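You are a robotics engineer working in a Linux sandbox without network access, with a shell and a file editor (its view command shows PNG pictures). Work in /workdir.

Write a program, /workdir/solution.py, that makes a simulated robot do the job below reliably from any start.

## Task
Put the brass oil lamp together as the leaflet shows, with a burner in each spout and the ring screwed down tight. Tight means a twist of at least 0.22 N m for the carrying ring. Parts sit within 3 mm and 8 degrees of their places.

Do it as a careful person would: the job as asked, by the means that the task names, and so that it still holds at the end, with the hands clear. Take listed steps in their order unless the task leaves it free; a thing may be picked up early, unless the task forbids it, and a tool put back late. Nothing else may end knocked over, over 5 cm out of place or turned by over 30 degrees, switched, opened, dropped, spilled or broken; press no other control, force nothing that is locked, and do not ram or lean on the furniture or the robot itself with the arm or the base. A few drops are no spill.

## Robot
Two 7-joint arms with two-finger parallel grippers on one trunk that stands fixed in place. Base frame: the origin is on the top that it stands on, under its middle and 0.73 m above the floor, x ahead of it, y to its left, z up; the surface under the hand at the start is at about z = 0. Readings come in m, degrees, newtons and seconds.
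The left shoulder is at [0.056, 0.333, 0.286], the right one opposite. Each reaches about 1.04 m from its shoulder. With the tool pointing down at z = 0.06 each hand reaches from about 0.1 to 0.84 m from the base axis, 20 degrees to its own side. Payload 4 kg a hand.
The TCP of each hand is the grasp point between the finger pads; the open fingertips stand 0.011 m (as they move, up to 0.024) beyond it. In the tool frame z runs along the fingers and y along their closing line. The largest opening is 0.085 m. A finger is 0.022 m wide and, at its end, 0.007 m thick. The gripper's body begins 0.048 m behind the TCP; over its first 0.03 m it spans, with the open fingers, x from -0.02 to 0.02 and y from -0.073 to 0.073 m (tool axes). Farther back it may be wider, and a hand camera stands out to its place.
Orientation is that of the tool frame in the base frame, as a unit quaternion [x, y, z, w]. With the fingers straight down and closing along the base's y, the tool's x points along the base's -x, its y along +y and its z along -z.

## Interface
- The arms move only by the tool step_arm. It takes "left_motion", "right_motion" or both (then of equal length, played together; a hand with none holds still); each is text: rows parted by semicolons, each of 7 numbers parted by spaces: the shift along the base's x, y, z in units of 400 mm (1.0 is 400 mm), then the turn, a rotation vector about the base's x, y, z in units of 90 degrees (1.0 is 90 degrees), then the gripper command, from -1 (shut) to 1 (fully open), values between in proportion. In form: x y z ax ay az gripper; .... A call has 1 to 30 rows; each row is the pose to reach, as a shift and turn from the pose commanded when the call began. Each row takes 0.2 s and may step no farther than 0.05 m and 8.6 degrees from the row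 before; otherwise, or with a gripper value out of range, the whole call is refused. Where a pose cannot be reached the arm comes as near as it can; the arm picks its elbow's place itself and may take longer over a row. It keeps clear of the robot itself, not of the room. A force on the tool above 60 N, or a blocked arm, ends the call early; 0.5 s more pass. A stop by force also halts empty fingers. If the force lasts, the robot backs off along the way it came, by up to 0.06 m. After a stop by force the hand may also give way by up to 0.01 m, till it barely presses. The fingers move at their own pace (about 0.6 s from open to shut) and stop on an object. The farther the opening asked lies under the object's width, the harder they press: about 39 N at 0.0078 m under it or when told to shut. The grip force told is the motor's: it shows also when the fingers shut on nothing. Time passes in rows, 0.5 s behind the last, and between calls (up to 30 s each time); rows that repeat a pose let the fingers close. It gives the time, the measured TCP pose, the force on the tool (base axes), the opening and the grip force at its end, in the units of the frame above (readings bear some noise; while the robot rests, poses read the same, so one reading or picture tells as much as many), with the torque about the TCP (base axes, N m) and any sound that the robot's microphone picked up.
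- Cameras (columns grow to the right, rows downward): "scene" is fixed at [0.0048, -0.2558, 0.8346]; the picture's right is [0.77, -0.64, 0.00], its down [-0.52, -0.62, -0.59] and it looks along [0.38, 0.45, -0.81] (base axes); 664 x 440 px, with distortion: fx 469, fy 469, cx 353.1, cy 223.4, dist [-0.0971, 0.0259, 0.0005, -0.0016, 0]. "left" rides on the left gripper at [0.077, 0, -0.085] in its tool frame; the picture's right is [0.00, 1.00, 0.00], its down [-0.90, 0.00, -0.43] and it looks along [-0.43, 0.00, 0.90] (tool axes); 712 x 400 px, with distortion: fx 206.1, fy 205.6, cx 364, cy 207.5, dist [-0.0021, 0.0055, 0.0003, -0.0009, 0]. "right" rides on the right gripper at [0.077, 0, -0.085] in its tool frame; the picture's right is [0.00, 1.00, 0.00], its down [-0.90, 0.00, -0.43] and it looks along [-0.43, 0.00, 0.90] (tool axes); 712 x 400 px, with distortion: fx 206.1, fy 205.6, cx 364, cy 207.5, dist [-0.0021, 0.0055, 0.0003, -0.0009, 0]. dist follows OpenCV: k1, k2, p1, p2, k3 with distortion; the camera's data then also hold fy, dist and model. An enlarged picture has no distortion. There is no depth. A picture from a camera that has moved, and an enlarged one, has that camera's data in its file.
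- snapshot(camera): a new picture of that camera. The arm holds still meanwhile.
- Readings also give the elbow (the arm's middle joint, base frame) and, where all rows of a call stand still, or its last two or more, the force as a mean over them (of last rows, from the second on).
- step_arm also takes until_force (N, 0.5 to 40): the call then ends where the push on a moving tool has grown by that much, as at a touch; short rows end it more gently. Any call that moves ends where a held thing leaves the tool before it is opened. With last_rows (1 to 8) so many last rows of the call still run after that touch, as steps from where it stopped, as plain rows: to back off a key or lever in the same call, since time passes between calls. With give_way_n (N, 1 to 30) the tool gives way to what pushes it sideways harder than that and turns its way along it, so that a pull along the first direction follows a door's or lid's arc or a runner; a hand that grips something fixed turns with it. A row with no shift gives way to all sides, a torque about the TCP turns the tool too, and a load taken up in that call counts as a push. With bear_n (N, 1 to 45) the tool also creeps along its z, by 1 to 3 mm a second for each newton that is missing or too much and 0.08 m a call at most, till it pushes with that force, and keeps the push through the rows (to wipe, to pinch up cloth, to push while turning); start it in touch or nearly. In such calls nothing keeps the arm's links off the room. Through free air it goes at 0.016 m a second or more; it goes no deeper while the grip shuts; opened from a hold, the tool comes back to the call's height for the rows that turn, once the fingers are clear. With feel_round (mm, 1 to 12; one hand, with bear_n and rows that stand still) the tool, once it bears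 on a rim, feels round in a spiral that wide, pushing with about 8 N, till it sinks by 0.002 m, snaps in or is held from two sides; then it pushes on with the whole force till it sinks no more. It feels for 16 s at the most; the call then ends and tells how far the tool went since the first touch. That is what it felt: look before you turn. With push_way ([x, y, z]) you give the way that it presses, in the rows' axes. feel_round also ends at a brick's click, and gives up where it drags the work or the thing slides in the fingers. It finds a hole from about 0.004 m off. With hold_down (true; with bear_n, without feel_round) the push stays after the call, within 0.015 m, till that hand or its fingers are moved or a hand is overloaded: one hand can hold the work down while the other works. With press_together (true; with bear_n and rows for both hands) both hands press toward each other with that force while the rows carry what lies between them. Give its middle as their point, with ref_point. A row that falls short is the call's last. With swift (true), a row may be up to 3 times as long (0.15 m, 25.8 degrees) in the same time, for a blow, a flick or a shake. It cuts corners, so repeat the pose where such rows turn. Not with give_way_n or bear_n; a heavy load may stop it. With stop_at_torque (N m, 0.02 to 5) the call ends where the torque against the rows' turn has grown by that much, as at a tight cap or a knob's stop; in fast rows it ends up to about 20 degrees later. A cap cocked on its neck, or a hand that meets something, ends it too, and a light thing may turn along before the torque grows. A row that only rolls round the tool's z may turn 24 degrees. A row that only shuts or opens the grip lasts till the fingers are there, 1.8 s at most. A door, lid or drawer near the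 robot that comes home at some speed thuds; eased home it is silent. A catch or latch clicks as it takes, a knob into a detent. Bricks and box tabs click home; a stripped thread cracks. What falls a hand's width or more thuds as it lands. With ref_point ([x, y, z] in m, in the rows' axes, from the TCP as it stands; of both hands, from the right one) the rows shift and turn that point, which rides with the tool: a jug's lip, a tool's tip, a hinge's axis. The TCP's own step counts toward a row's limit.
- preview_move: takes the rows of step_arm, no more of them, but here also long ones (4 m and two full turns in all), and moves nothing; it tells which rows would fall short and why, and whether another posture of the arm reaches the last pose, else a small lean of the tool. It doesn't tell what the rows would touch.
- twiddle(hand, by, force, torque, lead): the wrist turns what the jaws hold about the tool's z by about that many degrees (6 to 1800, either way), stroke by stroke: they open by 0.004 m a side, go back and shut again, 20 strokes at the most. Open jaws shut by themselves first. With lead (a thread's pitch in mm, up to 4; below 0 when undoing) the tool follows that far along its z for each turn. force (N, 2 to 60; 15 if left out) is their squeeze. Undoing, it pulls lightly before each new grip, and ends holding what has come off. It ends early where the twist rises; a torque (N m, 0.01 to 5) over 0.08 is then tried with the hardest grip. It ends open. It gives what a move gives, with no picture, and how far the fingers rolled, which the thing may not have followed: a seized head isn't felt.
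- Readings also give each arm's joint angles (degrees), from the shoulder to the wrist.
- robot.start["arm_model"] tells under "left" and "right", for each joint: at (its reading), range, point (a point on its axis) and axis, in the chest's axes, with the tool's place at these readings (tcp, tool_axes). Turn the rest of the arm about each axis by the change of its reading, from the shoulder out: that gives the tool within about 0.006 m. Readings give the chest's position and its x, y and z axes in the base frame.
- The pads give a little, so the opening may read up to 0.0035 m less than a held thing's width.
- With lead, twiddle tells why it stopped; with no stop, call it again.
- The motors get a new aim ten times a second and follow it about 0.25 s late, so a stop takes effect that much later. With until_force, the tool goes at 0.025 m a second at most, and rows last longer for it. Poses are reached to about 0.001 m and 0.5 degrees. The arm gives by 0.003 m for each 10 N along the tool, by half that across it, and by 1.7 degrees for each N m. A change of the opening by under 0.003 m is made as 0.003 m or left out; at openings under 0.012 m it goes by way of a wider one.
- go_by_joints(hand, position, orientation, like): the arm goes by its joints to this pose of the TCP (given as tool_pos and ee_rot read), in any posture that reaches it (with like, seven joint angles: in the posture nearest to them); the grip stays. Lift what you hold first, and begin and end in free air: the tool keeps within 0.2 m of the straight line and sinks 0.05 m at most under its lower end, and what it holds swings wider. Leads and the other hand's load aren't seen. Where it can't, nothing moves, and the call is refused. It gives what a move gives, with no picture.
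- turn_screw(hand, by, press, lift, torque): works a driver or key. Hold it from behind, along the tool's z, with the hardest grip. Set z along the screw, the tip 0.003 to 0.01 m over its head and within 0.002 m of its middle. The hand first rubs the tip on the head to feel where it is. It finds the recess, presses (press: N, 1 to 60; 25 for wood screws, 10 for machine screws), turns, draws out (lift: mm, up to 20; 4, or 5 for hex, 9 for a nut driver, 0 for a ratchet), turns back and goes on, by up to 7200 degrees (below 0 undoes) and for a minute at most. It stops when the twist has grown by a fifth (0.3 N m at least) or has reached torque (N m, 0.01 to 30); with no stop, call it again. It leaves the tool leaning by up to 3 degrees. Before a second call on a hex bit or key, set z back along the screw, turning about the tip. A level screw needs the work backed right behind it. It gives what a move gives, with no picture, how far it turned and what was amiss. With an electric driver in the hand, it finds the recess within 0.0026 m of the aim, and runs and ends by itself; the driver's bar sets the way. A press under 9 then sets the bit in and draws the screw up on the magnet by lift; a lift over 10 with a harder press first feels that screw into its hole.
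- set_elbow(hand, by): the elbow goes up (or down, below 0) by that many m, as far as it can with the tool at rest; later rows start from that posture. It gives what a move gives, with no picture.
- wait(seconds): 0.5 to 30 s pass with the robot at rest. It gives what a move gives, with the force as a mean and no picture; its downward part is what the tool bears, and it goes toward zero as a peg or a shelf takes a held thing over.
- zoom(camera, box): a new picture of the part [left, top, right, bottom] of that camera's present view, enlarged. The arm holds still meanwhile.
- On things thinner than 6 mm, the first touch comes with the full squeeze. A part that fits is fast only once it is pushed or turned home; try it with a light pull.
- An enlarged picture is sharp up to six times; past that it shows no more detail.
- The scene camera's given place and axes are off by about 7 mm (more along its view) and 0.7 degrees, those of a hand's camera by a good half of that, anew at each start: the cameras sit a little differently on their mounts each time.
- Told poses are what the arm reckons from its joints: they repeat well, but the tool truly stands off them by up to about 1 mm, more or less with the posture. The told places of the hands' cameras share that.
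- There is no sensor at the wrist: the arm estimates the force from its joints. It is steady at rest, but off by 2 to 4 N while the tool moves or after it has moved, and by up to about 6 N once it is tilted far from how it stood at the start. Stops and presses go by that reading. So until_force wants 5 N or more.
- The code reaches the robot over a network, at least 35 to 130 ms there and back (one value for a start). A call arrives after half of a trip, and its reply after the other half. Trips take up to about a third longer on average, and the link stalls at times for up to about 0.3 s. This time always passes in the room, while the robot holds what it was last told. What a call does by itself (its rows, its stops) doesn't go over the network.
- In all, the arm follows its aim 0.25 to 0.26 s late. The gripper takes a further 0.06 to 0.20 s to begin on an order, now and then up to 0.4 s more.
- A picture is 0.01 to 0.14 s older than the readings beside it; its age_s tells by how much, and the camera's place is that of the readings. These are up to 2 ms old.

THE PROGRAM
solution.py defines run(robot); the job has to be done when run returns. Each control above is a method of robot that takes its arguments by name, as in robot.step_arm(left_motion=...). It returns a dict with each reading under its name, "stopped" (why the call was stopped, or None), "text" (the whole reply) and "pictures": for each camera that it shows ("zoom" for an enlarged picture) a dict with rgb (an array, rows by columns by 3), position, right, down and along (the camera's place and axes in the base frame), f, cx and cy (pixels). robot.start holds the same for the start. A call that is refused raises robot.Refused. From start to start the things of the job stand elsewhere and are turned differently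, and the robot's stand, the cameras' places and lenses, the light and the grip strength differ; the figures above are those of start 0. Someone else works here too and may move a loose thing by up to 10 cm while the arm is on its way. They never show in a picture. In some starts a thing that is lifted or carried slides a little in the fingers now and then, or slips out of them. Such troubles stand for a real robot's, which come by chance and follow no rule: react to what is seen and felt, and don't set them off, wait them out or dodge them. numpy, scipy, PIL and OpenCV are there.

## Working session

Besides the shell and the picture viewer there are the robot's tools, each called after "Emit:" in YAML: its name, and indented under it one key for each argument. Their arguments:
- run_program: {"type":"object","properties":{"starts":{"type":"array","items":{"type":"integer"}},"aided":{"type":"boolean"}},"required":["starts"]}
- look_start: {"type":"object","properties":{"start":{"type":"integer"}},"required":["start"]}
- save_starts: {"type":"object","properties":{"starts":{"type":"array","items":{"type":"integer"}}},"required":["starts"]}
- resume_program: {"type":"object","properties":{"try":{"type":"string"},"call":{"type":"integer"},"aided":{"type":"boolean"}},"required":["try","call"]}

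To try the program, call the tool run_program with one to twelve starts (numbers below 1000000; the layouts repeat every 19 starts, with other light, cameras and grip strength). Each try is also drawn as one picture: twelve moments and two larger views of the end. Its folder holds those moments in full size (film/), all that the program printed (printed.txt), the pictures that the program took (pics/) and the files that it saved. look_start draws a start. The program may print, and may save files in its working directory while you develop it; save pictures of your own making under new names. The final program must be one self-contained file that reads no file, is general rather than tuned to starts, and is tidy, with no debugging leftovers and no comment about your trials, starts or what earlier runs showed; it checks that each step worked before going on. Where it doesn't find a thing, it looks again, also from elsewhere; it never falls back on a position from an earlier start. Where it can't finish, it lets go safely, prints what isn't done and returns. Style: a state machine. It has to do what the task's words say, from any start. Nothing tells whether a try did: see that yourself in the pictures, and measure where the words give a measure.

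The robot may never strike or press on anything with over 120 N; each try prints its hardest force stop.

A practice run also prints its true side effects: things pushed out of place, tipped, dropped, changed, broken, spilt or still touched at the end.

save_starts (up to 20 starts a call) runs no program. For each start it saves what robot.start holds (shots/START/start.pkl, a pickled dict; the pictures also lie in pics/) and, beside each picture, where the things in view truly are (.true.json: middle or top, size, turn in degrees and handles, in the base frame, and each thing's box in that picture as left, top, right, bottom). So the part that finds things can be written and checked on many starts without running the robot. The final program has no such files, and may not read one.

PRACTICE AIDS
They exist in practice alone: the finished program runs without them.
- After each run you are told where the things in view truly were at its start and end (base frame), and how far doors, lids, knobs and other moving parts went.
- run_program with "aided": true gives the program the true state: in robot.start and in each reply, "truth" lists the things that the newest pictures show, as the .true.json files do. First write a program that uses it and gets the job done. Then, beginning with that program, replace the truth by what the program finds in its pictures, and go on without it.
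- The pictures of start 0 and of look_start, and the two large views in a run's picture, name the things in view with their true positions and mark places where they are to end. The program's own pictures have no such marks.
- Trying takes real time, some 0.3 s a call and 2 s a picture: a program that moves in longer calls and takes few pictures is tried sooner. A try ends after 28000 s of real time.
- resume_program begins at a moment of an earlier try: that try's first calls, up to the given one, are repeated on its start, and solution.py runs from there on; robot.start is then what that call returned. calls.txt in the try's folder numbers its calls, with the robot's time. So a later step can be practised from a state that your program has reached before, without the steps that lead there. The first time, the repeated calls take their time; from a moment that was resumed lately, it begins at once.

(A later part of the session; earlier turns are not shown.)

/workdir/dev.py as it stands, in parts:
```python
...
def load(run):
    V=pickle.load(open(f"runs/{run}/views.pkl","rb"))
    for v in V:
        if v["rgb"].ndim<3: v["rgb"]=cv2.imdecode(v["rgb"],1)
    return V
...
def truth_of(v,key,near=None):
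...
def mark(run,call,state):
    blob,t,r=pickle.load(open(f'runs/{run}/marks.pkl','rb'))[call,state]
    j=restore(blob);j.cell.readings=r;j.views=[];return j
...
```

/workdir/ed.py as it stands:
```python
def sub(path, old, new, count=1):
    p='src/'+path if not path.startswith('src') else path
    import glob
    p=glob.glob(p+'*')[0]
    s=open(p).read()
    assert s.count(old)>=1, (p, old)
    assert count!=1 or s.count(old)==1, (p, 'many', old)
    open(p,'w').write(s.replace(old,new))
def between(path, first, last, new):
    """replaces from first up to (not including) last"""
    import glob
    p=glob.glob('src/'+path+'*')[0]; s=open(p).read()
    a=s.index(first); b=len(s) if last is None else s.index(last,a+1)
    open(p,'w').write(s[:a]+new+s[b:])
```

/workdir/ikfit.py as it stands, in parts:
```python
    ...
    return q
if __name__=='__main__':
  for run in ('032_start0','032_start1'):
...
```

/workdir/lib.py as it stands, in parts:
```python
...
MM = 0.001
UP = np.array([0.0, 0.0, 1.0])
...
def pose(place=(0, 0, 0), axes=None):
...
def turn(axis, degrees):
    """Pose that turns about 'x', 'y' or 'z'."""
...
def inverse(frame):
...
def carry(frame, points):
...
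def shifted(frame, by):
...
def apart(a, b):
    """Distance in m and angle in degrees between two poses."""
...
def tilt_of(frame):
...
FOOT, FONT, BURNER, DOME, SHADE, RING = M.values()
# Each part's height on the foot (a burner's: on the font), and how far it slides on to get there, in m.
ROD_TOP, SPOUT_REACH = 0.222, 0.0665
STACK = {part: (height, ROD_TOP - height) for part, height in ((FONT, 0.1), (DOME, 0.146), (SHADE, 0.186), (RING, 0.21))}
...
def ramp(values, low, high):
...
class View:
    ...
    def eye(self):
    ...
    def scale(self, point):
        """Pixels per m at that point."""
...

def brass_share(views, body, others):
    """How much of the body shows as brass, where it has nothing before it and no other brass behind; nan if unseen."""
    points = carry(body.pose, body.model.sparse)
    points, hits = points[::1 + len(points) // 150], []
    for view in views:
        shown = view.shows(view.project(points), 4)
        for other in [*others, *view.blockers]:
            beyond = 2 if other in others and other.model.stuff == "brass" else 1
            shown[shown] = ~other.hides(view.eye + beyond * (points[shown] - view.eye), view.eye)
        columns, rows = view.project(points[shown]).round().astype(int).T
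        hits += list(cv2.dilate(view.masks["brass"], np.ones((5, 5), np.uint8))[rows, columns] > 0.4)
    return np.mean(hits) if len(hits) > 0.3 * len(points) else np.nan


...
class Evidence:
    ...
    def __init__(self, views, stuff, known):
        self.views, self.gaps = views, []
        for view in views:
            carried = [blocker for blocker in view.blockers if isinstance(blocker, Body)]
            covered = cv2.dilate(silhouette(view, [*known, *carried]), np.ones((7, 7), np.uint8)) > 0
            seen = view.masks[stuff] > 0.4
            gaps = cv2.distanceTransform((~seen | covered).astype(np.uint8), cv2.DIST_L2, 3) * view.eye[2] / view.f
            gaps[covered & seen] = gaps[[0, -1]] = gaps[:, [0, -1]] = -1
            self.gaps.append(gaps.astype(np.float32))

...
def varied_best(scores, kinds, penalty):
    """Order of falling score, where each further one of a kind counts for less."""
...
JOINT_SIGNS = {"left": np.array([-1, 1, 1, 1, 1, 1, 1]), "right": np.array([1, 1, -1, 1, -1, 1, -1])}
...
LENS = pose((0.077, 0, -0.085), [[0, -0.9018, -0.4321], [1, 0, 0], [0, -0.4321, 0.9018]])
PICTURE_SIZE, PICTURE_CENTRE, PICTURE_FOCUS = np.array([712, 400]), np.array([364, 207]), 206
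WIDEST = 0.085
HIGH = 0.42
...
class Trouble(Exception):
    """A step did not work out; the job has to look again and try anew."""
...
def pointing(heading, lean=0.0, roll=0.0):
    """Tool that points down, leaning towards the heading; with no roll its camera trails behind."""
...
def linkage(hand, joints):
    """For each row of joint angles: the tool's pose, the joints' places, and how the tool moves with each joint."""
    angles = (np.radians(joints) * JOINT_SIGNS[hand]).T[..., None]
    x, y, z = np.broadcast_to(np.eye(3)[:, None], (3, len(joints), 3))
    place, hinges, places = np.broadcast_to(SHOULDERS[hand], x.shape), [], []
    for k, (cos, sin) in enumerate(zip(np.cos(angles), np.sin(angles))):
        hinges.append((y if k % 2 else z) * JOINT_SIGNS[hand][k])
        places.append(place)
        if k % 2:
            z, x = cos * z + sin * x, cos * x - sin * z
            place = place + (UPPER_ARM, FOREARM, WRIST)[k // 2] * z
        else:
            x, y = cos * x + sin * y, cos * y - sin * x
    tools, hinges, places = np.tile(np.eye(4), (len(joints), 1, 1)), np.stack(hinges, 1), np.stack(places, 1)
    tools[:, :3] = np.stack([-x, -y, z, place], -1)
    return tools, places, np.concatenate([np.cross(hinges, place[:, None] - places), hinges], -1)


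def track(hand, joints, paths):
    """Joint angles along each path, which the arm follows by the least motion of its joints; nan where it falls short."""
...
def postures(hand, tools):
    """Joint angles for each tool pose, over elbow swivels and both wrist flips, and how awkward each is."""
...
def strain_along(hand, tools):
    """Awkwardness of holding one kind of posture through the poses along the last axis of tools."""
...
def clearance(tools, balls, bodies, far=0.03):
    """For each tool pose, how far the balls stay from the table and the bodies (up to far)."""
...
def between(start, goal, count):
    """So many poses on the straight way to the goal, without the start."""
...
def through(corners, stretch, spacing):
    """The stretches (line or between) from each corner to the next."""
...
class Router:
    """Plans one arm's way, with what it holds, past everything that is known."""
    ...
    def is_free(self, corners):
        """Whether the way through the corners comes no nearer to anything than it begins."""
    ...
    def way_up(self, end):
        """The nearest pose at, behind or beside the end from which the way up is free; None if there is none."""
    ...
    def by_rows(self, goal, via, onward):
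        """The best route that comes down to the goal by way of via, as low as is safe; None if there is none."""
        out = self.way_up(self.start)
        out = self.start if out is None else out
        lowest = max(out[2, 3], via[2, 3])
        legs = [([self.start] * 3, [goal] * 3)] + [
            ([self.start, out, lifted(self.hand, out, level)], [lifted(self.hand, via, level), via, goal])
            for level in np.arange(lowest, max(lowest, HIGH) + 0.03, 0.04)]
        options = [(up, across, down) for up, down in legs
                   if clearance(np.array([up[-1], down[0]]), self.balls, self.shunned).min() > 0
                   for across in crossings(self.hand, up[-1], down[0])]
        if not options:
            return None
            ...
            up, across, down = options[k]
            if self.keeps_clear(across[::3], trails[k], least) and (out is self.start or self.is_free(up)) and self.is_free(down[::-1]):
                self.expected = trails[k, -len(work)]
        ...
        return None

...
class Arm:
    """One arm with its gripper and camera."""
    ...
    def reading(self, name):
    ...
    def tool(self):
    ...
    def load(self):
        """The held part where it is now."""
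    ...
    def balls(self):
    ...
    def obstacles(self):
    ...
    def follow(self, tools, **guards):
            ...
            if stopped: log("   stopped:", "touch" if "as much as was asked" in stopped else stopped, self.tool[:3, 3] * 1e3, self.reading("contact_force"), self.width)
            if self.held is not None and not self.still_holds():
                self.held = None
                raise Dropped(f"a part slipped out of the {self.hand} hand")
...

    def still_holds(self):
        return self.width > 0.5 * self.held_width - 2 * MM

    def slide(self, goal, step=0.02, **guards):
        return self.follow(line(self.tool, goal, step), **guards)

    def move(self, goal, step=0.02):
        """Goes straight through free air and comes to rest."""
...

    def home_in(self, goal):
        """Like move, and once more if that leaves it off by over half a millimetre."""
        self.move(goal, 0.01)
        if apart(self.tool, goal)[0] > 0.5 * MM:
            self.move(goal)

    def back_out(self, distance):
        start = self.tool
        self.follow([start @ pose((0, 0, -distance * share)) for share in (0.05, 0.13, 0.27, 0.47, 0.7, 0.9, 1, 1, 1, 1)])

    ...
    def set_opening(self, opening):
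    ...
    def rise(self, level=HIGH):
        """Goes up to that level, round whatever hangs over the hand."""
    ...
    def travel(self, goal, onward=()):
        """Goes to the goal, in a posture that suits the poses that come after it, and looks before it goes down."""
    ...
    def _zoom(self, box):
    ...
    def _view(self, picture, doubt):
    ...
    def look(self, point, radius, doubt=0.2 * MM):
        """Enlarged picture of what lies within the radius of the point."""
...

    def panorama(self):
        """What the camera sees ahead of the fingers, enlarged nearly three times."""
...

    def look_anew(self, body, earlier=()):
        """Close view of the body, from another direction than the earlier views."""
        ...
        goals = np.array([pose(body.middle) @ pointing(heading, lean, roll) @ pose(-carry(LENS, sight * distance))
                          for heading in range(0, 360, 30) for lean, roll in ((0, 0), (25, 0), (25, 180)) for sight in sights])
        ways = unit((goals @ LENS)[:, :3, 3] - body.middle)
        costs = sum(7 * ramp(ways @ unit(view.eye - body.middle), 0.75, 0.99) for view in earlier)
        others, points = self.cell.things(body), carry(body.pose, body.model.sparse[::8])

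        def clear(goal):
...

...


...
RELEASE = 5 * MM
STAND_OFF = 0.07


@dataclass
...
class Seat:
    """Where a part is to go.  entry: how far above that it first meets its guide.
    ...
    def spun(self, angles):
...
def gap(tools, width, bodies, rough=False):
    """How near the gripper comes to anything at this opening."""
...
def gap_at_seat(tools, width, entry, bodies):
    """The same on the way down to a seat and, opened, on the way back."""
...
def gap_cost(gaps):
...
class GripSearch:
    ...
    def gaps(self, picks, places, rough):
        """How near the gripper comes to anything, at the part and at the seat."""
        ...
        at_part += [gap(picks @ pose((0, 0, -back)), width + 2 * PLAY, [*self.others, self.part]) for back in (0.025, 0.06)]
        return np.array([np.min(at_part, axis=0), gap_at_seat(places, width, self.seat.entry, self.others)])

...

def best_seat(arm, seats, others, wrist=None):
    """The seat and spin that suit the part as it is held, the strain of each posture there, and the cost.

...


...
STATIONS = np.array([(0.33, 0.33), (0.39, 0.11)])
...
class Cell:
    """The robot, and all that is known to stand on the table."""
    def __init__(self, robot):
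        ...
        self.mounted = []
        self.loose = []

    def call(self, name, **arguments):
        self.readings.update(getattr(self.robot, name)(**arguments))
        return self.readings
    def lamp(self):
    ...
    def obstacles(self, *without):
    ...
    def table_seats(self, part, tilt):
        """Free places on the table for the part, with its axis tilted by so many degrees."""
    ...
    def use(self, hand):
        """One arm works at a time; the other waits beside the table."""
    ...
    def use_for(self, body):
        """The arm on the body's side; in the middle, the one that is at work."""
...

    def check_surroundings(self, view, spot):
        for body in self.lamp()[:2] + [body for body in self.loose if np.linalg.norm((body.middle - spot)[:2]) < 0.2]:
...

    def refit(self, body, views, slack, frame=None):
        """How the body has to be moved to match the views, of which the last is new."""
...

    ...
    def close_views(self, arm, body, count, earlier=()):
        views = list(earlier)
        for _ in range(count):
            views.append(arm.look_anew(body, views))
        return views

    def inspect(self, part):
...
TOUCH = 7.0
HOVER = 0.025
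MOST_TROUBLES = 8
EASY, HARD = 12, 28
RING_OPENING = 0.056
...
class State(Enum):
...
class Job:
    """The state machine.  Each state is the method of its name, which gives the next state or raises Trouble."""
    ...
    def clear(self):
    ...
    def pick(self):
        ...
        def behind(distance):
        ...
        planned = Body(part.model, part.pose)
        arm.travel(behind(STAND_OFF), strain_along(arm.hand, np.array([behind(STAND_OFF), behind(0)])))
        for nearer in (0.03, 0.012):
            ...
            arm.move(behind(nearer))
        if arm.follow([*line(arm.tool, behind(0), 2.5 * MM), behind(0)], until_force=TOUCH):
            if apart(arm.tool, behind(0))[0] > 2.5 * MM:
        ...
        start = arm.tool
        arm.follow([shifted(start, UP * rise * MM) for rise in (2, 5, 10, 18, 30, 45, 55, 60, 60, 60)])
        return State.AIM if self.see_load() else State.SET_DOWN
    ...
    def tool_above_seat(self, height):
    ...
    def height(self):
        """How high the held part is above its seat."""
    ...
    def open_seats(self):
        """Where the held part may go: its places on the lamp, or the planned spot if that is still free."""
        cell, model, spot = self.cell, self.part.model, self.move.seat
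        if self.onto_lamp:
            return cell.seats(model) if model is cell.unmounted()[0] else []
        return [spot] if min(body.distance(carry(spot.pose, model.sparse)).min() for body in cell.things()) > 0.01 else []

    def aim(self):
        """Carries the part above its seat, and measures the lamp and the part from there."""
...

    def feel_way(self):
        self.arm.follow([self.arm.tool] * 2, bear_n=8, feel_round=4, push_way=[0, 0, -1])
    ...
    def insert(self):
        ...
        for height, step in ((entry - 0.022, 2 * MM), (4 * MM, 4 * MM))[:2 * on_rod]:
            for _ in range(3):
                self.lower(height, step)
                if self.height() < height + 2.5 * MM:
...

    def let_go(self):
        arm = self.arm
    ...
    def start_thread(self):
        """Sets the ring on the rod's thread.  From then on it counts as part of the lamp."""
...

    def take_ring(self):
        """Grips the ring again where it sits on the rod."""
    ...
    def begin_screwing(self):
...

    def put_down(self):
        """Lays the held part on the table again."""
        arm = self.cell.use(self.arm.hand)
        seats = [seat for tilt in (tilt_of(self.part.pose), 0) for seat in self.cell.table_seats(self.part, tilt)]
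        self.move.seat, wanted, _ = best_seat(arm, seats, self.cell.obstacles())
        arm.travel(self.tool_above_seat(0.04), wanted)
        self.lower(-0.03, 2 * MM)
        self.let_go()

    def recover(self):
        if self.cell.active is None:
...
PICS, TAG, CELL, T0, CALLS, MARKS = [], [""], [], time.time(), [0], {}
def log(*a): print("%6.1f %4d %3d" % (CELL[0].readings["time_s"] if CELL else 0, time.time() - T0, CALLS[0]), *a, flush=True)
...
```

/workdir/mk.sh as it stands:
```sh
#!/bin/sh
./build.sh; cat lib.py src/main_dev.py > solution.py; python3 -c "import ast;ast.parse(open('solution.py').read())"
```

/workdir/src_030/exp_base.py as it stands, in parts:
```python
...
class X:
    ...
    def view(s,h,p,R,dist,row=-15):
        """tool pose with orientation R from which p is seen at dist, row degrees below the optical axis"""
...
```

```bash
cd /workdir && cat > /tmp/e2.py <<'EOF'
from ed import *
sub('m4','''        out = self.way_up(self.start)
        out = self.start if out is None else out
''','''        out = self.way_up(self.start)
        shut_in, out = out is None, self.start if out is None else out
''')
sub('m4','(out is self.start or self.is_free(up))','(shut_in or self.is_free(up))')
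sub('m4','''            if self.held is not None and not self.still_holds():
''','''            if self.held is not None and ("left the tool" in (stopped or "") or self.width < 0.5 * self.held_width - 2 * MM):
''')
between('m4','    def still_holds(self):','    def slide(','')
between('m4','    def home_in(self, goal):','    def back_out(','''    def home_in(self, goal):
        """Like move, and again while that leaves it off to one side."""
        for _ in range(3):
            self.move(goal, 0.01)
            if np.linalg.norm((self.tool - goal)[:2, 3]) < 0.3 * MM:
                break

''')
sub('m4','''    def panorama(self):''','''    def glance(self):
        """The camera's whole picture."""
        return self._view(self._zoom([0, 0, *PICTURE_SIZE]), 2 * MM)

    def panorama(self):''')
sub('m4','for lean, roll in ((0, 0), (25, 0), (25, 180)) for sight in sights])','for lean, roll in ((0, 0), (25, 0), (25, 180), (45, 0))\n                          for sight in sights])')
sub('m4','costs = sum(7 * ramp(','costs = 2 * ramp(-goals[:, 2, 2], 0.9, 0.7) + sum(7 * ramp(')
sub('m3','def brass_share(views, body, others):','def brass_share(views, body, others, slack=0.0):')
sub('m3','''        hits += list(cv2.dilate(view.masks["brass"], np.ones((5, 5), np.uint8))[rows, columns] > 0.4)''','''        size = 5 + 2 * int(slack * view.scale(body.middle))
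        hits += list(cv2.dilate(view.masks["brass"], np.ones((size, size), np.uint8))[rows, columns] > 0.4)''')
sub('m3','self.gaps.append(gaps.astype(np.float32))','self.gaps.append(np.minimum(gaps, 1).astype(np.float32))')

between('m6','    def check_surroundings(','    def refit(','''    def check_surroundings(self, arm, goal):
        """Before a hand goes down: the lamp must still be in place, and so must the parts that the hand will be among."""
        low = clearance(goal[None], arm.balls(), [], 1)[0] < 0.1
        near = [body for body in self.loose if low and np.linalg.norm((body.middle - goal[:3, 3])[:2]) < 0.2]
        glance = arm.glance()
        for body in self.lamp()[:2] + near:
            others = self.obstacles(body)
            if body not in self.doubted and brass_share([glance], body, others) < 0.55:
                share = brass_share([arm.look(body.middle, body.model.radius + 0.03)], body, others, 4 * MM)
                log("   doubt", body.model.name, "%.2f" % share)
                if share < 0.45:
                    self.doubted.append(body)
                    raise Trouble(f"the {body.model.name} has been moved")

''')
sub('m6','''        self.loose = []

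    def call(''','''        self.loose = []
        self.doubted = []

    def call(''')
sub('m6','''        for _ in range(count):
            views.append(arm.look_anew(body, views))
        return views
''','''        for _ in range(count):
            views.append(arm.look_anew(body, views))
        return views
''')

sub('m5','STAND_OFF = 0.07\n','STAND_OFF = 0.07\nLIFT = 0.035\n')
sub('m5','''        return np.array([np.min(at_part, axis=0), gap_at_seat(''','''        at_part += [gap(pose(UP * rise) @ picks, width, self.others) for rise in (LIFT / 2, LIFT)]
        return np.array([np.min(at_part, axis=0), gap_at_seat(''')
between('m5','def best_seat(',None,'''def ranked_seats(arm, seats, others, wrist=None):
    """The seats, each at a few spins that suit the part as it is held, with their costs; the best first.

    wrist: the angle that the last joint should be near.
    """
    options = []
    for rank, seat in enumerate(seats):
        angles = np.arange(0, 360, 360 / (seat.folds or 48))
        poses = seat.spun(angles)
        tools = poses @ inverse(arm.held.pose)
        strain = strain_along(arm.hand, np.stack([pose(UP * (seat.entry + 0.03)) @ tools, tools], 1))
        joints = postures(arm.hand, tools)[0]
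        if wrist is not None:
            strain = strain + np.abs(joints[..., 6] * JOINT_SIGNS[arm.hand][6] - wrist) / 15
        costs = (strain + np.abs(joints - arm.reading("joint angles"))[..., 3:].sum(-1) / 120).min(1) + 0.4 * rank
        costs += gap_cost(gap_at_seat(tools, max(arm.held_width, 0), seat.entry, others) + MM)
        options += [(Seat(poses[k], seat.entry, seat.folds), costs[k]) for k in varied_best(-costs, angles[:, None] // 45, 30)[:3]]
    return sorted(options, key=lambda option: option[1])
''')

sub('m7','arm.travel(behind(STAND_OFF), strain_along(arm.hand, np.array([behind(STAND_OFF), behind(0)])))','arm.travel(behind(STAND_OFF), [behind(0), shifted(behind(0), UP * LIFT)])')
sub('m7','UP * rise * MM) for rise in (2, 5, 10, 18, 30, 45, 55, 60, 60, 60)])','UP * LIFT * share) for share in (0.06, 0.15, 0.3, 0.5, 0.75, 0.9, 1, 1, 1)])')
between('m7','    def aim(self):','        if self.onto_lamp:\n            target','''    def carry_to(self, seats, height):
        """Carries the part to that height above the entry of the best seat that it can get to; tells whether it did."""
        arm = self.cell.use(self.arm.hand)
        for seat, cost in ranked_seats(arm, seats, self.cell.obstacles(), -130 if self.screwing else None):
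            log("   seat cost %.1f" % cost, seat.pose[:3, 3] * 1e3)
            if cost < HARD + 5:
                self.move.seat = seat
                with suppress(NoRoute):
                    arm.travel(self.tool_above_seat(seat.entry + height), [self.tool_above_seat(0)])
                    return True
        return False

    def aim(self):
        """Carries the part above its seat, and measures the lamp and the part from there."""
        self.tries += 1
        if self.tries > 3 or not self.carry_to(self.open_seats(), HOVER):
            return State.SET_DOWN
        cell, arm, seat = self.cell, self.arm, self.move.seat
        hover = self.tool_above_seat(seat.entry + HOVER)
''')
between('m7','    def feel_way(self):','    def let_go(self):','''    def feed(self, height, step, enough):
        """Lowers the part until it is below enough.  Where it catches, it is lifted a little and tried a little aside."""
        arm, start = self.arm, self.arm.tool
        for k in range(PECKS):
            self.lower(height, step)
            if self.height() < enough:
                return
            aside = carry(turn("z", 137.5 * k), (0.35 * MM * np.sqrt(k), 0, (arm.tool - start)[2, 3] + 2 * MM))
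            arm.home_in(shifted(start, aside))
        arm.move(self.tool_above_seat(self.move.seat.entry + HOVER), 5 * MM)
        raise Trouble(f"the {self.part.model.name} stuck above its seat")

    def insert(self):
        """Lowers the part to its seat: over the rod's tip, over the rod's shoulder, and down."""
        arm, entry = self.arm, self.move.seat.entry
        self.lamp_touched |= self.onto_lamp
        arm.home_in(self.tool_above_seat(entry + 4 * MM))
        if self.screwing:
            return self.start_thread()
        if self.onto_lamp and self.part.model is not BURNER:
            shoulder = entry - THREAD_LENGTH
            self.feed(shoulder + 3 * MM, 2 * MM, shoulder + 6 * MM)
            arm.home_in(self.tool_above_seat(shoulder + 2 * MM))
            self.feed(shoulder - 7 * MM, 1.5 * MM, shoulder - 4 * MM)
            self.feed(4 * MM, 4 * MM, 6.5 * MM)
        self.feed(-5 * MM, 1.5 * MM, 3 * MM if self.onto_lamp else 0.01)
        return State.RELEASE

''')
between('m7','        for _ in range(3):\n            self.lower(-2 * MM, 1 * MM)','    def take_ring(','''        self.feed(-2 * MM, MM, 8 * MM)
        self.part.pose, self.arm.held = self.arm.load.pose, None
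        self.cell.mounted.append(self.part)
        return self.begin_screwing()

''')
sub('m7','HOVER = 0.025\n','HOVER = 0.025\nPECKS = 24\n')
sub('m2','ROD_TOP, SPOUT_REACH = 0.222, 0.0665','ROD_TOP, THREAD_LENGTH, SPOUT_REACH = 0.222, 0.015, 0.0665')
between('m7','    def put_down(self):','    def recover(self):','''    def put_down(self):
        """Lays the held part on the table again."""
        self.onto_lamp = False
        self.carry_to([seat for tilt in (tilt_of(self.part.pose), 0) for seat in self.cell.table_seats(self.part, tilt)], 0.04)
        self.arm.slide(shifted(self.arm.tool, -UP * (self.arm.load.lowest + 0.03)), 2 * MM, until_force=TOUCH)
        self.let_go()

''')
EOF
PYTHONPATH=$PYTHONPATH:/workdir python3 /tmp/e2.py; ./mk.sh
cat > fake.py <<'EOF'
"""kinematic dry run of the whole job from the first CHOOSE of a run"""
from dev import *
import lib,sys,time,collections
class Fake:
    class Refused(Exception): pass
    def __init__(s,r): s.r=dict(r);s.start=s.r;s.job=None
    def put(s,hand,q,T=None):
        F,pl,_=linkage(hand,q[None]);T=F[0] if T is None else T
        s.r.update({f'{hand}_joint angles':q,f'{hand}_tool_pos':T[:3,3]-s.job.cell.arms[hand].bias,f'{hand}_ee_rot':Rotation.from_matrix(T[:3,:3]).as_quat(),f'{hand}_elbow':pl[0,3]})
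    def step_arm(s,**a):
        hand='left' if 'left_motion' in a else 'right';arm=s.job.cell.arms[hand];T=arm.tool
        rows=np.array([r.split() for r in a[hand+'_motion'].split(';')],float)
        tools=[pose(T[:3,3]+r[:3]*.4,Rotation.from_rotvec(r[3:6]*90,degrees=True).as_matrix()@T[:3,:3]) for r in rows]
        for p,q in zip([T]+tools,tools):
            l,g=apart(p,q);assert l<0.05 and g<8.6 or 1 and print('LONG ROW',l,g) is None
        path=through([T,T]+tools,between,3);tr=track(hand,arm.reading('joint angles'),path[None])[0]
        bad=np.flatnonzero(np.isnan(tr[3:,0]));k=bad[0]+2 if len(bad) else len(tr)-1
        if arm.held: STAT['carry rows']+=len(rows);STAT['top']=max(STAT['top'],int(path[:,2,3].max()*1e3))
        if not a.get('until_force') and len(rows)>2:
            c=clearance(path[::2],arm.balls(),arm.obstacles(*([s.job.part] if TAG[0] in('PICK',) else [])))
            if c.min()<min(c[0],c[-1],0)-2*MM: print('COLLISION',TAG[0],c.min(),c[0],c[-1]);STAT['collision']+=1
        s.put(hand,tr[k] if np.isfinite(tr[k,0]) else arm.reading('joint angles'),path[k])
        w=(rows[-1,6]+1)/2*WIDEST
        s.r[hand+'_width']=w if w>1e-4 else s.job.move.hold.width*MM-MM
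        s.r['time_s']+=0.5+0.2*len(rows)
        return dict(s.r,stopped=None)
    def go_by_joints(s,hand,position,orientation,like):
        STAT['jump held' if s.job.cell.arms[hand].held else 'jump']+=1
        s.put(hand,np.array(like),pose(position,Rotation.from_quat(orientation).as_matrix()));s.r['time_s']+=7;return dict(s.r,stopped=None)
STAT=collections.Counter()
class Dummy:
    def __init__(s,arm): s.eye=(arm.tool@LENS)[:3,3]
Arm.look=lambda s,*a,**k:Dummy(s)
Cell.check_surroundings=lambda *a:None
Cell.follow_part=lambda *a:None
Cell.follow_lamp=lambda *a:np.eye(4)
Cell.inspect=lambda s,part:s.close_views(s.use_for(part),part,2)
Cell.read_lamp=lambda s,arm:s.close_views(arm,s.foot,3)
Cell.survey=lambda s,x:[(s.use(a.hand).rise(),[a.travel(shifted(pointing(180),(x,y*a.side,HIGH))) for x,y in STATIONS]) for a in sorted(s.arms.values(),key=lambda arm:arm is not s.active)]
Job.see_load=lambda s:True
Job.sighting_poses=lambda s,h,f:[h]
lib.fit_pose=lambda views,body,*a,**k:(body,1.0)
def lower(s,h,step): s.arm.slide(shifted(s.arm.tool,UP*(max(h,5*MM if s.screwing else 0)-s.height())),0.01,until_force=7)
Job.lower=lower
def screw(s):
    arm=s.arm;print('ring wrist',round(arm.wrist));s.tight=True;s.cell.mounted[-1].pose=s.move.seat.pose;arm.set_opening(RING_OPENING);arm.back_out(0.07);return State.CHECK
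Job.screw=screw
def dry(run,seed=0,scene=None):
    keys=[k for k in pickle.load(open(f'runs/{run}/marks.pkl','rb')) if k[1]=='CHOOSE']
    j=mark(run,*keys[0]);f=Fake(j.cell.readings);f.job=j;j.cell.robot=f;j.cell.rng=np.random.default_rng(seed)
    for k,v in Cell(f).__dict__.items(): j.cell.__dict__.setdefault(k,v)
    for k,v in Job(f).__dict__.items(): j.__dict__.setdefault(k,v)
    for a in j.cell.arms.values():
        for k,v in Arm(j.cell,a.hand).__dict__.items(): a.__dict__.setdefault(k,v)
    # settle rough poses onto the truth
    V=pickle.load(open(f'runs/{run}/views.pkl','rb'))
    for b in j.cell.loose:
        if b.model is BURNER and V[0]['truth']:
            t=truth_of(V[0],'burner',b.middle);R=turn('z',j.cell.rng.uniform(0,360))@turn('y',t['tilt'])
            b.pose=shifted(R,np.array(t['centre'])-R[:3,:3]@BURNER.middle)
    if scene: scene(j)
    lib.CELL[:]=[j.cell];STAT.clear();out=sys.stdout;t=time.time();lib.checkpoint=lambda *a:None
    sys.stdout=open(f'/tmp/dry_{run}_{seed}.txt','w')
    try: j.run(State.CHOOSE)
    finally: sys.stdout.close();sys.stdout=out
    print(run,seed,'%ds real %ds sim'%(time.time()-t,f.r['time_s']),len(j.cell.mounted),dict(STAT),j.troubles,flush=True)
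if __name__=='__main__':
    for a in sys.argv[1:]:
        run,_,seed=a.partition(':');dry(run,int(seed or 0))
EOF
export OMP_NUM_THREADS=1; (python3 fake.py 030_start2 > /tmp/f1.txt 2>&1 &  python3 fake.py 030_start3 > /tmp/f2.txt 2>&1; wait); cat /tmp/f1.txt /tmp/f2.txt; grep -v "  grip\|== \|at grip\|shut" /tmp/dry_030_start2_0.txt | sed 's/  */ /g' | cut -c1-150 | head -70
```

```text
Traceback (most recent call last):
  File "/workdir/fake.py", line 69, in <module>
    run,_,seed=a.partition(':');dry(run,int(seed or 0))
                                ~~~^^^^^^^^^^^^^^^^^^^^
  File "/workdir/fake.py", line 64, in dry
    try: j.run(State.CHOOSE)
         ~~~~~^^^^^^^^^^^^^^
  File "/workdir/lib.py", line 1780, in run
    state = getattr(self, state.name.lower())()
  File "/workdir/lib.py", line 1863, in pick
    arm.travel(behind(STAND_OFF), [behind(0), shifted(behind(0), UP * LIFT)])
    ~~~~~~~~~~^^^^^^^^^^^^^^^^^^^^^^^^^^^^^^^^^^^^^^^^^^^^^^^^^^^^^^^^^^^^^^^
  File "/workdir/lib.py", line 1186, in travel
    stopped = self.follow(route.across + ([] if route.down else [goal] * SETTLE))
  File "/workdir/lib.py", line 1107, in follow
    stopped = self.cell.call("step_arm", **{f"{self.hand}_motion": text}, **guards)["stopped"]
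              ~~~~~~~~~~~~~~^^^^^^^^^^^^^^^^^^^^^^^^^^^^^^^^^^^^^^^^^^^^^^^^^^^^^^^
  File "/workdir/lib.py", line 1507, in call
    self.readings.update(getattr(self.robot, name)(**arguments))
                         ~~~~~~~~~~~~~~~~~~~~~~~~~^^^^^^^^^^^^^
  File "/workdir/fake.py", line 20, in step_arm
    c=clearance(path[::2],arm.balls(),arm.obstacles(*([s.job.part] if TAG[0] in('PICK',) else [])))
                                      ~~~~~~~~~~~~~^^^^^^^^^^^^^^^^^^^^^^^^^^^^^^^^^^^^^^^^^^^^^^^
TypeError: Arm.obstacles() takes 1 positional argument but 2 were given
Traceback (most recent call last):
  File "/workdir/fake.py", line 69, in <module>
    run,_,seed=a.partition(':');dry(run,int(seed or 0))
                                ~~~^^^^^^^^^^^^^^^^^^^^
  File "/workdir/fake.py", line 64, in dry
    try: j.run(State.CHOOSE)
         ~~~~~^^^^^^^^^^^^^^
  File "/workdir/lib.py", line 1780, in run
    state = getattr(self, state.name.lower())()
  File "/workdir/lib.py", line 1863, in pick
    arm.travel(behind(STAND_OFF), [behind(0), shifted(behind(0), UP * LIFT)])
    ~~~~~~~~~~^^^^^^^^^^^^^^^^^^^^^^^^^^^^^^^^^^^^^^^^^^^^^^^^^^^^^^^^^^^^^^^
  File "/workdir/lib.py", line 1186, in travel
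    stopped = self.follow(route.across + ([] if route.down else [goal] * SETTLE))
  File "/workdir/lib.py", line 1107, in follow
    stopped = self.cell.call("step_arm", **{f"{self.hand}_motion": text}, **guards)["stopped"]
              ~~~~~~~~~~~~~~^^^^^^^^^^^^^^^^^^^^^^^^^^^^^^^^^^^^^^^^^^^^^^^^^^^^^^^
  File "/workdir/lib.py", line 1507, in call
    self.readings.update(getattr(self.robot, name)(**arguments))
                         ~~~~~~~~~~~~~~~~~~~~~~~~~^^^^^^^^^^^^^
  File "/workdir/fake.py", line 20, in step_arm
    c=clearance(path[::2],arm.balls(),arm.obstacles(*([s.job.part] if TAG[0] in('PICK',) else [])))
                                      ~~~~~~~~~~~~~^^^^^^^^^^^^^^^^^^^^^^^^^^^^^^^^^^^^^^^^^^^^^^^
TypeError: Arm.obstacles() takes 1 positional argument but 2 were given
 85.1 0 0 travel right 25 0 0.0 [-31. 9. 23. 84. -3. 88. 9.] miss 0 None
 90.7 0 0 travel left 15 5 0.2 [ 27. 31. -31. 94. 16. 85. -3.] miss 0 None
 94.3 0 0 travel left 8 2 0.0 [ 3. 23. -15. 108. -2. 74. -17.] miss 0 None
 94.3 2 0 plan font True left 0.5 [349.58 -67.96 100.96] 0
```

```bash
cd /workdir && sed -i "s/arm.obstacles(\*(\[s.job.part\] if TAG\[0\] in('PICK',) else \[\]))/arm.obstacles()/" fake.py; export OMP_NUM_THREADS=1; (python3 fake.py 030_start2 > /tmp/f1.txt 2>&1 &  python3 fake.py 030_start3 > /tmp/f2.txt 2>&1; wait); cat /tmp/f1.txt /tmp/f2.txt; grep -v "  grip\|== \|at grip\|shut" /tmp/dry_030_start2_0.txt | sed 's/  */ /g' | cut -c1-150 | head -90
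```

```text
030_start2 0 148s real 551s sim 8 {'carry rows': 598, 'top': 386} []
030_start3 0 41s real 546s sim 8 {'carry rows': 664, 'top': 420, 'jump held': 1, 'jump': 1} ['aim: the left arm did not arrive: out of reach']
 85.1 0 0 travel right 25 0 0.0 [-31. 9. 23. 84. -3. 88. 9.] miss 0 None
 90.7 0 0 travel left 15 5 0.2 [ 27. 31. -31. 94. 16. 85. -3.] miss 0 None
 94.3 0 0 travel left 8 2 0.0 [ 3. 23. -15. 108. -2. 74. -17.] miss 0 None
 94.3 2 0 plan font True left 0.5 [349.58 -67.96 100.96] 0
 101.6 2 0 travel left 20 4 0.8 [-16. 39. -47. 114. 8. 52. 117.] miss 0 None
 109.5 2 0 seat cost 0.6 [349.58 -67.96 100.96]
 113.8 3 0 travel left 16 0 0.6 [ 7. 29. -47. 89. -4. 62. 73.] miss 0 None
 126.3 3 0 seated font 1.00 [0. 0. 0.] 0.0 deg
 133.7 3 0 travel left 29 0 0.0 [-51. 8. -1. 84. 0. 88. 5.] miss 0 None
 138.7 3 0 travel right 10 7 0.1 [ 16. 33. -16. 113. 9. 61. -7.] miss 0 None
 142.7 3 0 travel right 7 5 0.2 [ 36. 33. -26. 115. 15. 61. -13.] miss 0 None
 142.7 63 0 plan burner False right 3.3 [203. 0. 8.] 90
 151.8 63 0 travel right 28 5 3.3 [ 41. 20. 2. 131. -2. 31. -168.] miss 0 None
 159.5 63 0 seat cost 0.5 [203. 0. 8.]
 165.7 64 0 travel right 15 8 0.6 [ 60. 31. -8. 123. 10. 28. -156.] miss 0 None
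 176.9 64 0 travel right 13 6 2.0 [ 28. 30. 9. 113. -8. 38. -164.] miss 0 None
 187.6 64 0 travel right 37 6 0.2 [ 5. 34. -27. 110. 23. 42. 74.] miss 0 None
 187.6 127 0 plan burner False right 5.4 [ 383. -480. 8.] 90
 192.9 128 0 travel right 9 5 1.1 [-33. 43. -34. 123. -25. 37. 131.] miss 0 None
 200.8 128 0 seat cost 0.6 [ 383. -480. 8.]
 208.8 128 0 travel right 24 8 0.2 [-69. 46. -20. 116. -35. 41. 142.] miss 0 None
 221.8 128 0 travel right 24 4 0.9 [ 37. 42. -50. 107. 41. 51. 103.] miss 0 None
 230.0 128 0 travel right 28 5 0.1 [ 45. 37. -17. 102. -3. 64. -29.] miss 0 None
 230.0 130 0 plan burner True left 5.6 [332.37 -3.72 124.96] 0
 235.1 130 0 travel right 20 0 0.1 [-13. 11. 46. 84. -8. 88. 14.] miss 0 None
 242.6 130 0 travel left 17 8 0.8 [ 40. 39. -48. 109. 39. 55. -28.] miss 0 None
 250.5 130 0 seat cost 1.9 [332.37 -3.72 124.96]
 258.9 131 0 travel left 26 8 1.9 [-32. 72. -54. 118. -45. 43. 147.] miss 2 None
 266.2 131 0 seated burner 1.00 [0. 0. 0.] 0.0 deg
 273.8 131 0 travel left 30 0 0.0 [-66. 9. -20. 84. 3. 88. 2.] miss 0 None
 276.3 131 0 travel right 7 0 0.5 [-14. 44. 32. 95. -17. 72. 22.] miss 0 None
 279.0 131 0 travel right 8 0 0.2 [ 4. 38. 23. 102. 5. 60. 44.] miss 0 None
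 279.0 132 0 plan burner True right 4.0 [285.34 -85.17 124.96] 0
 282.8 133 0 travel right 9 0 0.3 [ -7. 35. 30. 107. -24. 52. 17.] miss 0 None
 290.5 133 0 seat cost 2.5 [ 366.79 -132.19 124.96]
 299.8 133 0 travel right 33 3 0.5 [-20. 59. -17. 98. -42. 90. 153.] miss 0 None
 307.1 133 0 seated burner 1.00 [0. 0. 0.] 0.0 deg
 312.1 133 0 travel right 11 6 0.0 [-40. 37. 1. 112. -25. 51. 150.] miss 0 None
 313.8 133 0 travel right 3 0 2.7 [-54. 31. 4. 129. -22. 44. 166.] miss 0 None
 313.8 135 0 plan burner True right 1.5 [285.34 -85.17 124.96] 0
 319.2 135 0 travel right 17 0 0.7 [ 13. 34. 43. 117. -26. 58. 21.] miss 0 None
 326.9 135 0 seat cost 0.8 [285.34 -85.17 124.96]
 334.1 135 0 travel right 25 3 0.0 [ 68. 21. 12. 106. 9. 67. 41.] miss 0 None
 341.4 135 0 seated burner 1.00 [0. 0. 0.] 0.0 deg
 354.9 136 0 travel right 51 6 1.9 [ 66. 55. 67. 120. -50. 76. -147.] miss 0 None
 359.1 136 0 travel right 7 6 1.8 [ 44. 50. 63. 126. -40. 63. -132.] miss 0 None
 359.1 137 0 plan burner True right 2.5 [413.81 -50.74 124.96] 0
 364.2 137 0 travel right 8 5 1.8 [ 65. 55. 60. 116. -32. 78. -139.] miss 0 None
 371.9 138 0 seat cost 0.9 [413.81 -50.74 124.96]
 378.7 138 0 travel right 23 3 1.7 [ 90. 47. 50. 87. 4. 70. -106.] miss 0 None
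 386.0 138 0 seated burner 1.00 [0. 0. 0.] 0.0 deg
 390.9 138 0 travel right 19 0 0.1 [ -5. 13. 57. 84. -11. 89. 17.] miss 0 None
 394.2 138 0 travel left 11 0 0.7 [ 0. 46. -42. 84. 25. 87. -16.] miss 0 None
 396.9 138 0 travel left 8 0 0.3 [-21. 35. -34. 103. 3. 66. -42.] miss 0 None
 396.9 140 0 plan dome True left 0.0 [349.58 -67.96 146.96] 0
 400.7 140 0 travel left 9 0 0.0 [ 14. 26. -9. 112. 5. 43. -124.] miss 0 None
 408.6 140 0 seat cost 0.5 [349.58 -67.96 146.96]
 413.3 141 0 travel left 18 0 0.1 [ 41. 28. -23. 75. 11. 79. -131.] miss 0 None
 424.8 141 0 seated dome 1.00 [0. 0. 0.] 0.0 deg
 429.7 141 0 travel left 19 0 0.0 [-23. 9. 33. 84. -5. 88. 11.] miss 0 None
 432.4 141 0 travel right 8 0 0.5 [ 9. 42. 35. 79. -13. 88. 27.] miss 0 None
 435.4 141 0 travel right 5 2 0.4 [ 28. 42. 33. 79. -20. 90. 7.] miss 0 None
 435.4 143 0 plan shade holder True right 0.9 [349.58 -67.96 186.96] 0
 441.9 143 0 travel right 16 4 0.8 [ 39. 36. 57. 116. -40. 50. -62.] miss 0 None
 449.8 143 0 seat cost 0.9 [349.58 -67.96 186.96]
 455.9 143 0 travel right 25 0 0.2 [ 74. 16. 41. 97. -11. 71. -16.] miss 0 None
 466.6 143 0 seated shade holder 1.00 [0. 0. 0.] 0.0 deg
 469.8 144 0 travel right 4 4 0.4 [ 44. 33. 43. 110. -23. 73. 11.] miss 0 None
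 473.4 144 0 travel right 6 4 0.7 [ 32. 29. 51. 124. -29. 66. 9.] miss 0 None
 473.4 145 0 plan ring False right 3.0 [ 400. -480. 0.] 0
 476.6 145 0 travel right 6 0 1.0 [ -0. 57. 40. 109. -49. 91. 9.] miss 0 None
 484.3 145 0 seat cost 1.7 [ 400. -480. 0.]
 493.1 145 0 travel right 28 8 4.3 [-42. 47. 24. 114. -59. 70. 167.] miss 0 None
 500.6 146 0 travel right 3 0 0.5 [-32. 35. 35. 111. -45. 64. 154.] miss 0 None
 503.5 146 0 travel right 9 0 0.9 [ 0. 34. 30. 100. -20. 52. 158.] miss 0 None
 503.5 147 0 plan ring True right 0.2 [349.58 -67.96 210.96] 0
 509.5 147 0 travel right 20 0 1.4 [ 24. 41. 73. 115. -46. 60. 40.] miss 0 None
 517.4 147 0 seat cost 1.4 [349.58 -67.96 210.96]
 527.2 147 0 travel right 41 0 0.1 [ 68. 14. 32. 92. -7. 77. 138.] miss 0 None
ring wrist -139
 536.8 147 0 travel right 6 0 0.6 [ 91. -2. 13. 112. 23. 55. 121.] miss 0 None
 539.1 148 0 travel right 6 0 1.0 [ 84. -23. 41. 122. 25. 53. 157.] miss 0 None
 542.8 148 0 travel right 13 0 1.1 [77. 44. 45. 54. -5. 96. 80.] miss 0 None
 545.2 148 0 travel left 1 0 0.0 [-23. 9. 33. 84. -5. 88. 11.] miss 0 None
 551.3 148 0 travel right 25 0 0.7 [ 6. 22. 82. 84. -22. 92. 29.] miss 0 None
```

```bash
cd /workdir && grep -v "  grip\|== \|at grip\|shut" /tmp/dry_030_start3_0.txt | sed 's/  */ /g' | cut -c1-150 | grep -B12 -A12 "TROUBLE"; grep "  grip\|plan " /tmp/dry_030_start2_0.txt | sed 's/  */ /g' | cut -c1-130 | head -48
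```

```text
 133.2 17 0 plan burner False left 6.3 [360. 540. 0.] 0
 139.5 18 0 travel left 14 5 0.4 [ 53. 43. -31. 102. 49. 65. 18.] miss 0 None
 147.2 18 0 seat cost 1.9 [360. 540. 0.]
 158.3 18 0 travel left 35 10 4.1 [ 63. -76. 129. 117. -10. 34. 125.] miss 1 None
 172.1 18 0 travel left 26 6 0.0 [ 55. 27. -4. 115. 3. 38. 119.] miss 0 None
 177.1 18 0 travel left 12 5 0.1 [76. 40. 7. 96. 16. 62. 40.] miss 0 None
 177.1 20 0 plan burner True left 4.8 [328.18 188.14 122.92] 0
 188.3 20 0 travel left 36 5 1.2 [ 90. 26. 36. 125. -32. 34. -127.] miss 0 None
 196.0 20 0 seat cost 3.5 [328.18 188.14 122.92]
 202.5 21 0 travel left 34 5 4.4 [ 35. 37. 61. 111. -49. 117. -166.] miss 46 out of reach
 204.2 21 0 jump left [ 34.48 34.2 59.22 109.97 -48.29 117. -170.18] [ -39.12 14.1 0.04 129.74 118.24 -104.67 -31.39]
 206.3 21 0 travel left 8 5 3.8 [ 30. 34. 57. 112. -49. 117. -171.] miss 43 out of reach
 206.3 21 0 TROUBLE the left arm did not arrive: out of reach
 217.3 21 0 travel left 33 0 0.1 [32. -7. 27. 91. 3. 95. -5.] miss 0 None
 220.2 21 0 travel left 9 0 0.2 [ 45. 12. 14. 73. -3. 96. -31.] miss 0 None
 225.3 21 0 travel left 20 0 0.1 [ -5. 13. 58. 84. -11. 89. 17.] miss 0 None
 228.7 21 0 travel right 7 0 0.1 [-22. -6. -20. 91. -2. 95. 3.] miss 0 None
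 230.8 21 0 travel right 5 0 0.3 [ 4. 14. -42. 73. 10. 97. -44.] miss 1 None
 234.5 22 0 travel right 13 0 0.0 [-48. 8. 3. 84. -0. 88. 6.] miss 0 None
 234.5 22 0 seat cost 2.1 [328.18 188.14 122.92]
 235.6 22 0 jump left [ -6.17 13.11 58.05 76.71 -11.16 96.15 17.33] [-34.51 37.47 -32.35 94.26 -44.42 112.69 130.41]
 246.2 22 0 travel left 1 9 0.5 [-31. 63. -26. 98. -30. 92. 150.] miss 0 None
 253.5 22 0 seated burner 1.00 [0. 0. 0.] 0.0 deg
 258.5 22 0 travel left 11 6 0.0 [-53. 50. -7. 82. -12. 68. 144.] miss 0 None
 260.2 22 0 travel left 3 0 0.4 [-65. 42. -6. 99. -10. 61. 156.] miss 0 None
 94.3 2 0 grip font 52 cost 0.5 left gap [3.81 4.93] [ 26. 0. 11. -2. -35. -70.] cover 0.97
 94.3 2 0 plan font True left 0.5 [349.58 -67.96 100.96] 0
 142.7 5 0 grip burner 16 cost 32.4 left gap [1.04 0.95] [-90. 1. 1. 2. 363. 149.] cover 0.37
 142.7 7 0 grip burner 16 cost 41.7 left gap [0.41 2.82] [ 84. 0. 2. 4. 189. 65.] cover 0.40
 142.7 8 0 grip burner 16 cost 36.6 right gap [0.7 1.58] [-90. 1. 2. 2. 364. 177.] cover 0.43
 142.7 10 0 grip burner 16 cost 28.8 left gap [1.49 1.03] [-85. 1. 1. 2. 368. 266.] cover 0.34
 142.7 13 0 grip burner 16 cost 34.3 left gap [0.59 2.29] [-66. 1. 6. -5. 359. 89.] cover 0.80
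 142.7 14 0 grip burner 16 cost 35.4 right gap [1.17 3.66] [ 66. 0. 5. -6. 178. 53.] cover 0.73
 142.7 15 0 grip burner 16 cost 35.7 right gap [1.07 2.71] [ 67. 0. 5. -5. 180. 83.] cover 0.84
 142.7 16 0 grip burner 16 cost 36.2 right gap [1.74 2.22] [ 67. 0. 4. -5. 180. 67.] cover 0.66
 142.7 19 0 grip burner 16 cost 117.0 right gap [-11.09 2.53] [-45. 0. 2. 5. -0. 423.] cover 0.44
 142.7 21 0 grip burner 16 cost 83.5 right gap [-4.49 2.21] [ 24. 1. 1. 6. 180. 281.] cover 0.40
 142.7 22 0 grip burner 16 cost 91.4 right gap [-6.02 2.23] [-25. 0. 1. 5. 362. 258.] cover 0.42
 142.7 24 0 grip burner 16 cost 81.0 right gap [-3.8 1.02] [-23. 0. 1. 6. 4. 262.] cover 0.39
 142.7 27 0 grip burner 16 cost 115.9 right gap [-10.69 2.47] [-52. 1. 6. -9. -0. 84.] cover 0.43
 142.7 29 0 grip burner 16 cost 86.3 right gap [-4.93 1.46] [-24. 0. 2. 7. 7. 240.] cover 0.40
 142.7 30 0 grip burner 16 cost 95.9 right gap [-6.72 1.3 ] [ 24. 1. 4. 6. 178. 194.] cover 0.61
 142.7 32 0 grip burner 16 cost 91.8 right gap [-6.1 1.15] [ 24. 1. 3. 6. 182. 236.] cover 0.56
 142.7 34 0 grip burner 34 cost 143.2 left gap [-14.97 2.5 ] [-138. 0. 8. 9. 194. 133.] cover 0.43
 142.7 35 0 grip burner 34 cost 129.5 right gap [-12.44 1.43] [134. 1. 9. 7. 161. 167.] cover 0.88
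 142.7 37 0 grip burner 34 cost 125.8 right gap [-10.77 1.56] [-118. 1. 8. 9. 51. 136.] cover 0.47
 142.7 39 0 grip burner 34 cost 126.3 right gap [-10.98 2.53] [-92. 1. 7. 8. 27. 216.] cover 0.81
 142.7 41 0 grip burner 16 cost 112.0 right gap [-10.47 2.4 ] [-60. 1. 4. -6. 0. 53.] cover 0.57
 142.7 43 0 grip burner 16 cost 102.0 right gap [-6.69 3.69] [ 24. 1. 3. 7. 180. 4.] cover 0.38
 142.7 44 0 grip burner 16 cost 83.1 right gap [-4.35 1.08] [-23. 0. 2. 6. 362. 227.] cover 0.42
 142.7 46 0 grip burner 16 cost 79.5 right gap [-3.96 1.71] [-24. 0. 1. 5. 361. 239.] cover 0.40
 142.7 49 0 grip burner 16 cost 115.9 left gap [-10.69 2.48] [ 44. 1. 2. 5. 180. 274.] cover 0.45
 142.7 51 0 grip burner 16 cost 82.3 right gap [-4.39 1.96] [-24. 0. 1. 5. 3. 246.] cover 0.40
 142.7 52 0 grip burner 16 cost 81.0 right gap [-4.1 1.38] [ 24. 1. 1. 4. 180. 255.] cover 0.40
 142.7 54 0 grip burner 16 cost 93.0 right gap [-5.93 1.7 ] [-24. 0. 3. 6. 358. 279.] cover 0.48
 142.7 56 0 grip burner 34 cost 143.5 right gap [-14.56 1.07] [-45. 0. 10. 8. 110. 175.] cover 0.78
 142.7 58 0 grip burner 34 cost 121.6 right gap [-10.07 2.42] [-29. 1. 7. 9. 322. 197.] cover 0.57
 142.7 59 0 grip burner 34 cost 105.6 right gap [-7.24 1.83] [185. 0. 4. 7. 241. -43.] cover 0.99
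 142.7 61 0 grip burner 34 cost 111.9 right gap [-8.25 1.24] [-22. 1. 6. 6. 316. 117.] cover 1.00
 142.7 63 0 grip burner 16 cost 3.3 right gap [3.14 3.84] [-91. 1. 4. -2. -0. 369.] cover 0.91
 142.7 63 0 plan burner False right 3.3 [203. 0. 8.] 90
 187.6 66 0 grip burner 16 cost 56.8 left gap [-0.41 1.14] [-52. 0. 2. 5. 360. 156.] cover 0.38
 187.6 68 0 grip burner 16 cost 56.3 right gap [-0.8 1.08] [-51. 0. 2. 3. -2. 278.] cover 0.43
 187.6 70 0 grip burner 16 cost 54.2 right gap [-0.5 1.3] [-51. 1. 1. -3. 362. 170.] cover 0.38
 187.6 72 0 grip burner 16 cost 55.9 right gap [-1.04 1.13] [ 51. 0. 2. -3. 184. 84.] cover 0.42
 187.6 75 0 grip burner 16 cost 51.6 right gap [-0.77 6. ] [-53. 1. 2. -1. 364. 169.] cover 0.44
 187.6 76 0 grip burner 16 cost 47.7 right gap [-0.34 5.19] [-51. 0. 3. 6. 361. 163.] cover 0.41
 187.6 77 0 grip burner 16 cost 49.0 right gap [-0.5 4.45] [-50. 0. 4. 7. -0. 123.] cover 0.47
 187.6 79 0 grip burner 16 cost 50.5 right gap [-0.79 5.97] [ 51. 1. 4. 5. 181. 122.] cover 0.60
 187.6 81 0 grip burner 16 cost 82.8 right gap [-4.41 1.23] [ 24. 1. 1. 5. 176. 233.] cover 0.44
 187.6 83 0 grip burner 16 cost 104.0 right gap [-8.09 1.66] [ 23. 1. 5. 8. 186. 9.] cover 0.50
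 187.6 85 0 grip burner 16 cost 95.7 right gap [-6.85 2.25] [ 25. 1. 3. 6. 180. -85.] cover 0.52
 187.6 86 0 grip burner 16 cost 89.1 right gap [-4.95 1.25] [-23. 0. 3. 7. 353. 287.] cover 0.41
```

```bash
cd /workdir && cat > t14.py <<'EOF'
from fake import *
orig=Router.judge;last={}
def judge(s,joints,paths,working):
    r=orig(s,joints,paths,working);last['r']=r;return r
Router.judge=judge
rt=Arm.route_to
def route_to(s,goal,onward,afresh):
    r=rt(s,goal,onward,afresh)
    tr=track(s.hand,s.reading('joint angles'),through([s.tool,s.tool]+r.across+r.down,between,3)[None])[0]
    if not np.abs(tr[-1]-s.expected).max()<20:
        trails=last['r'][2];k=np.nanargmin(np.abs(trails[:,140]-s.expected).sum(1))
        print(trails[k][::6].round(),file=sys.stderr);print(tr[::5].round(),file=sys.stderr);os._exit(0)
    return r
Arm.route_to=route_to
dry('030_start3')
EOF
OMP_NUM_THREADS=1 python3 t14.py
```

```text
030_start3 0 43s real 546s sim 8 {'carry rows': 664, 'top': 420, 'jump held': 1, 'jump': 1} ['aim: the left arm did not arrive: out of reach']
```

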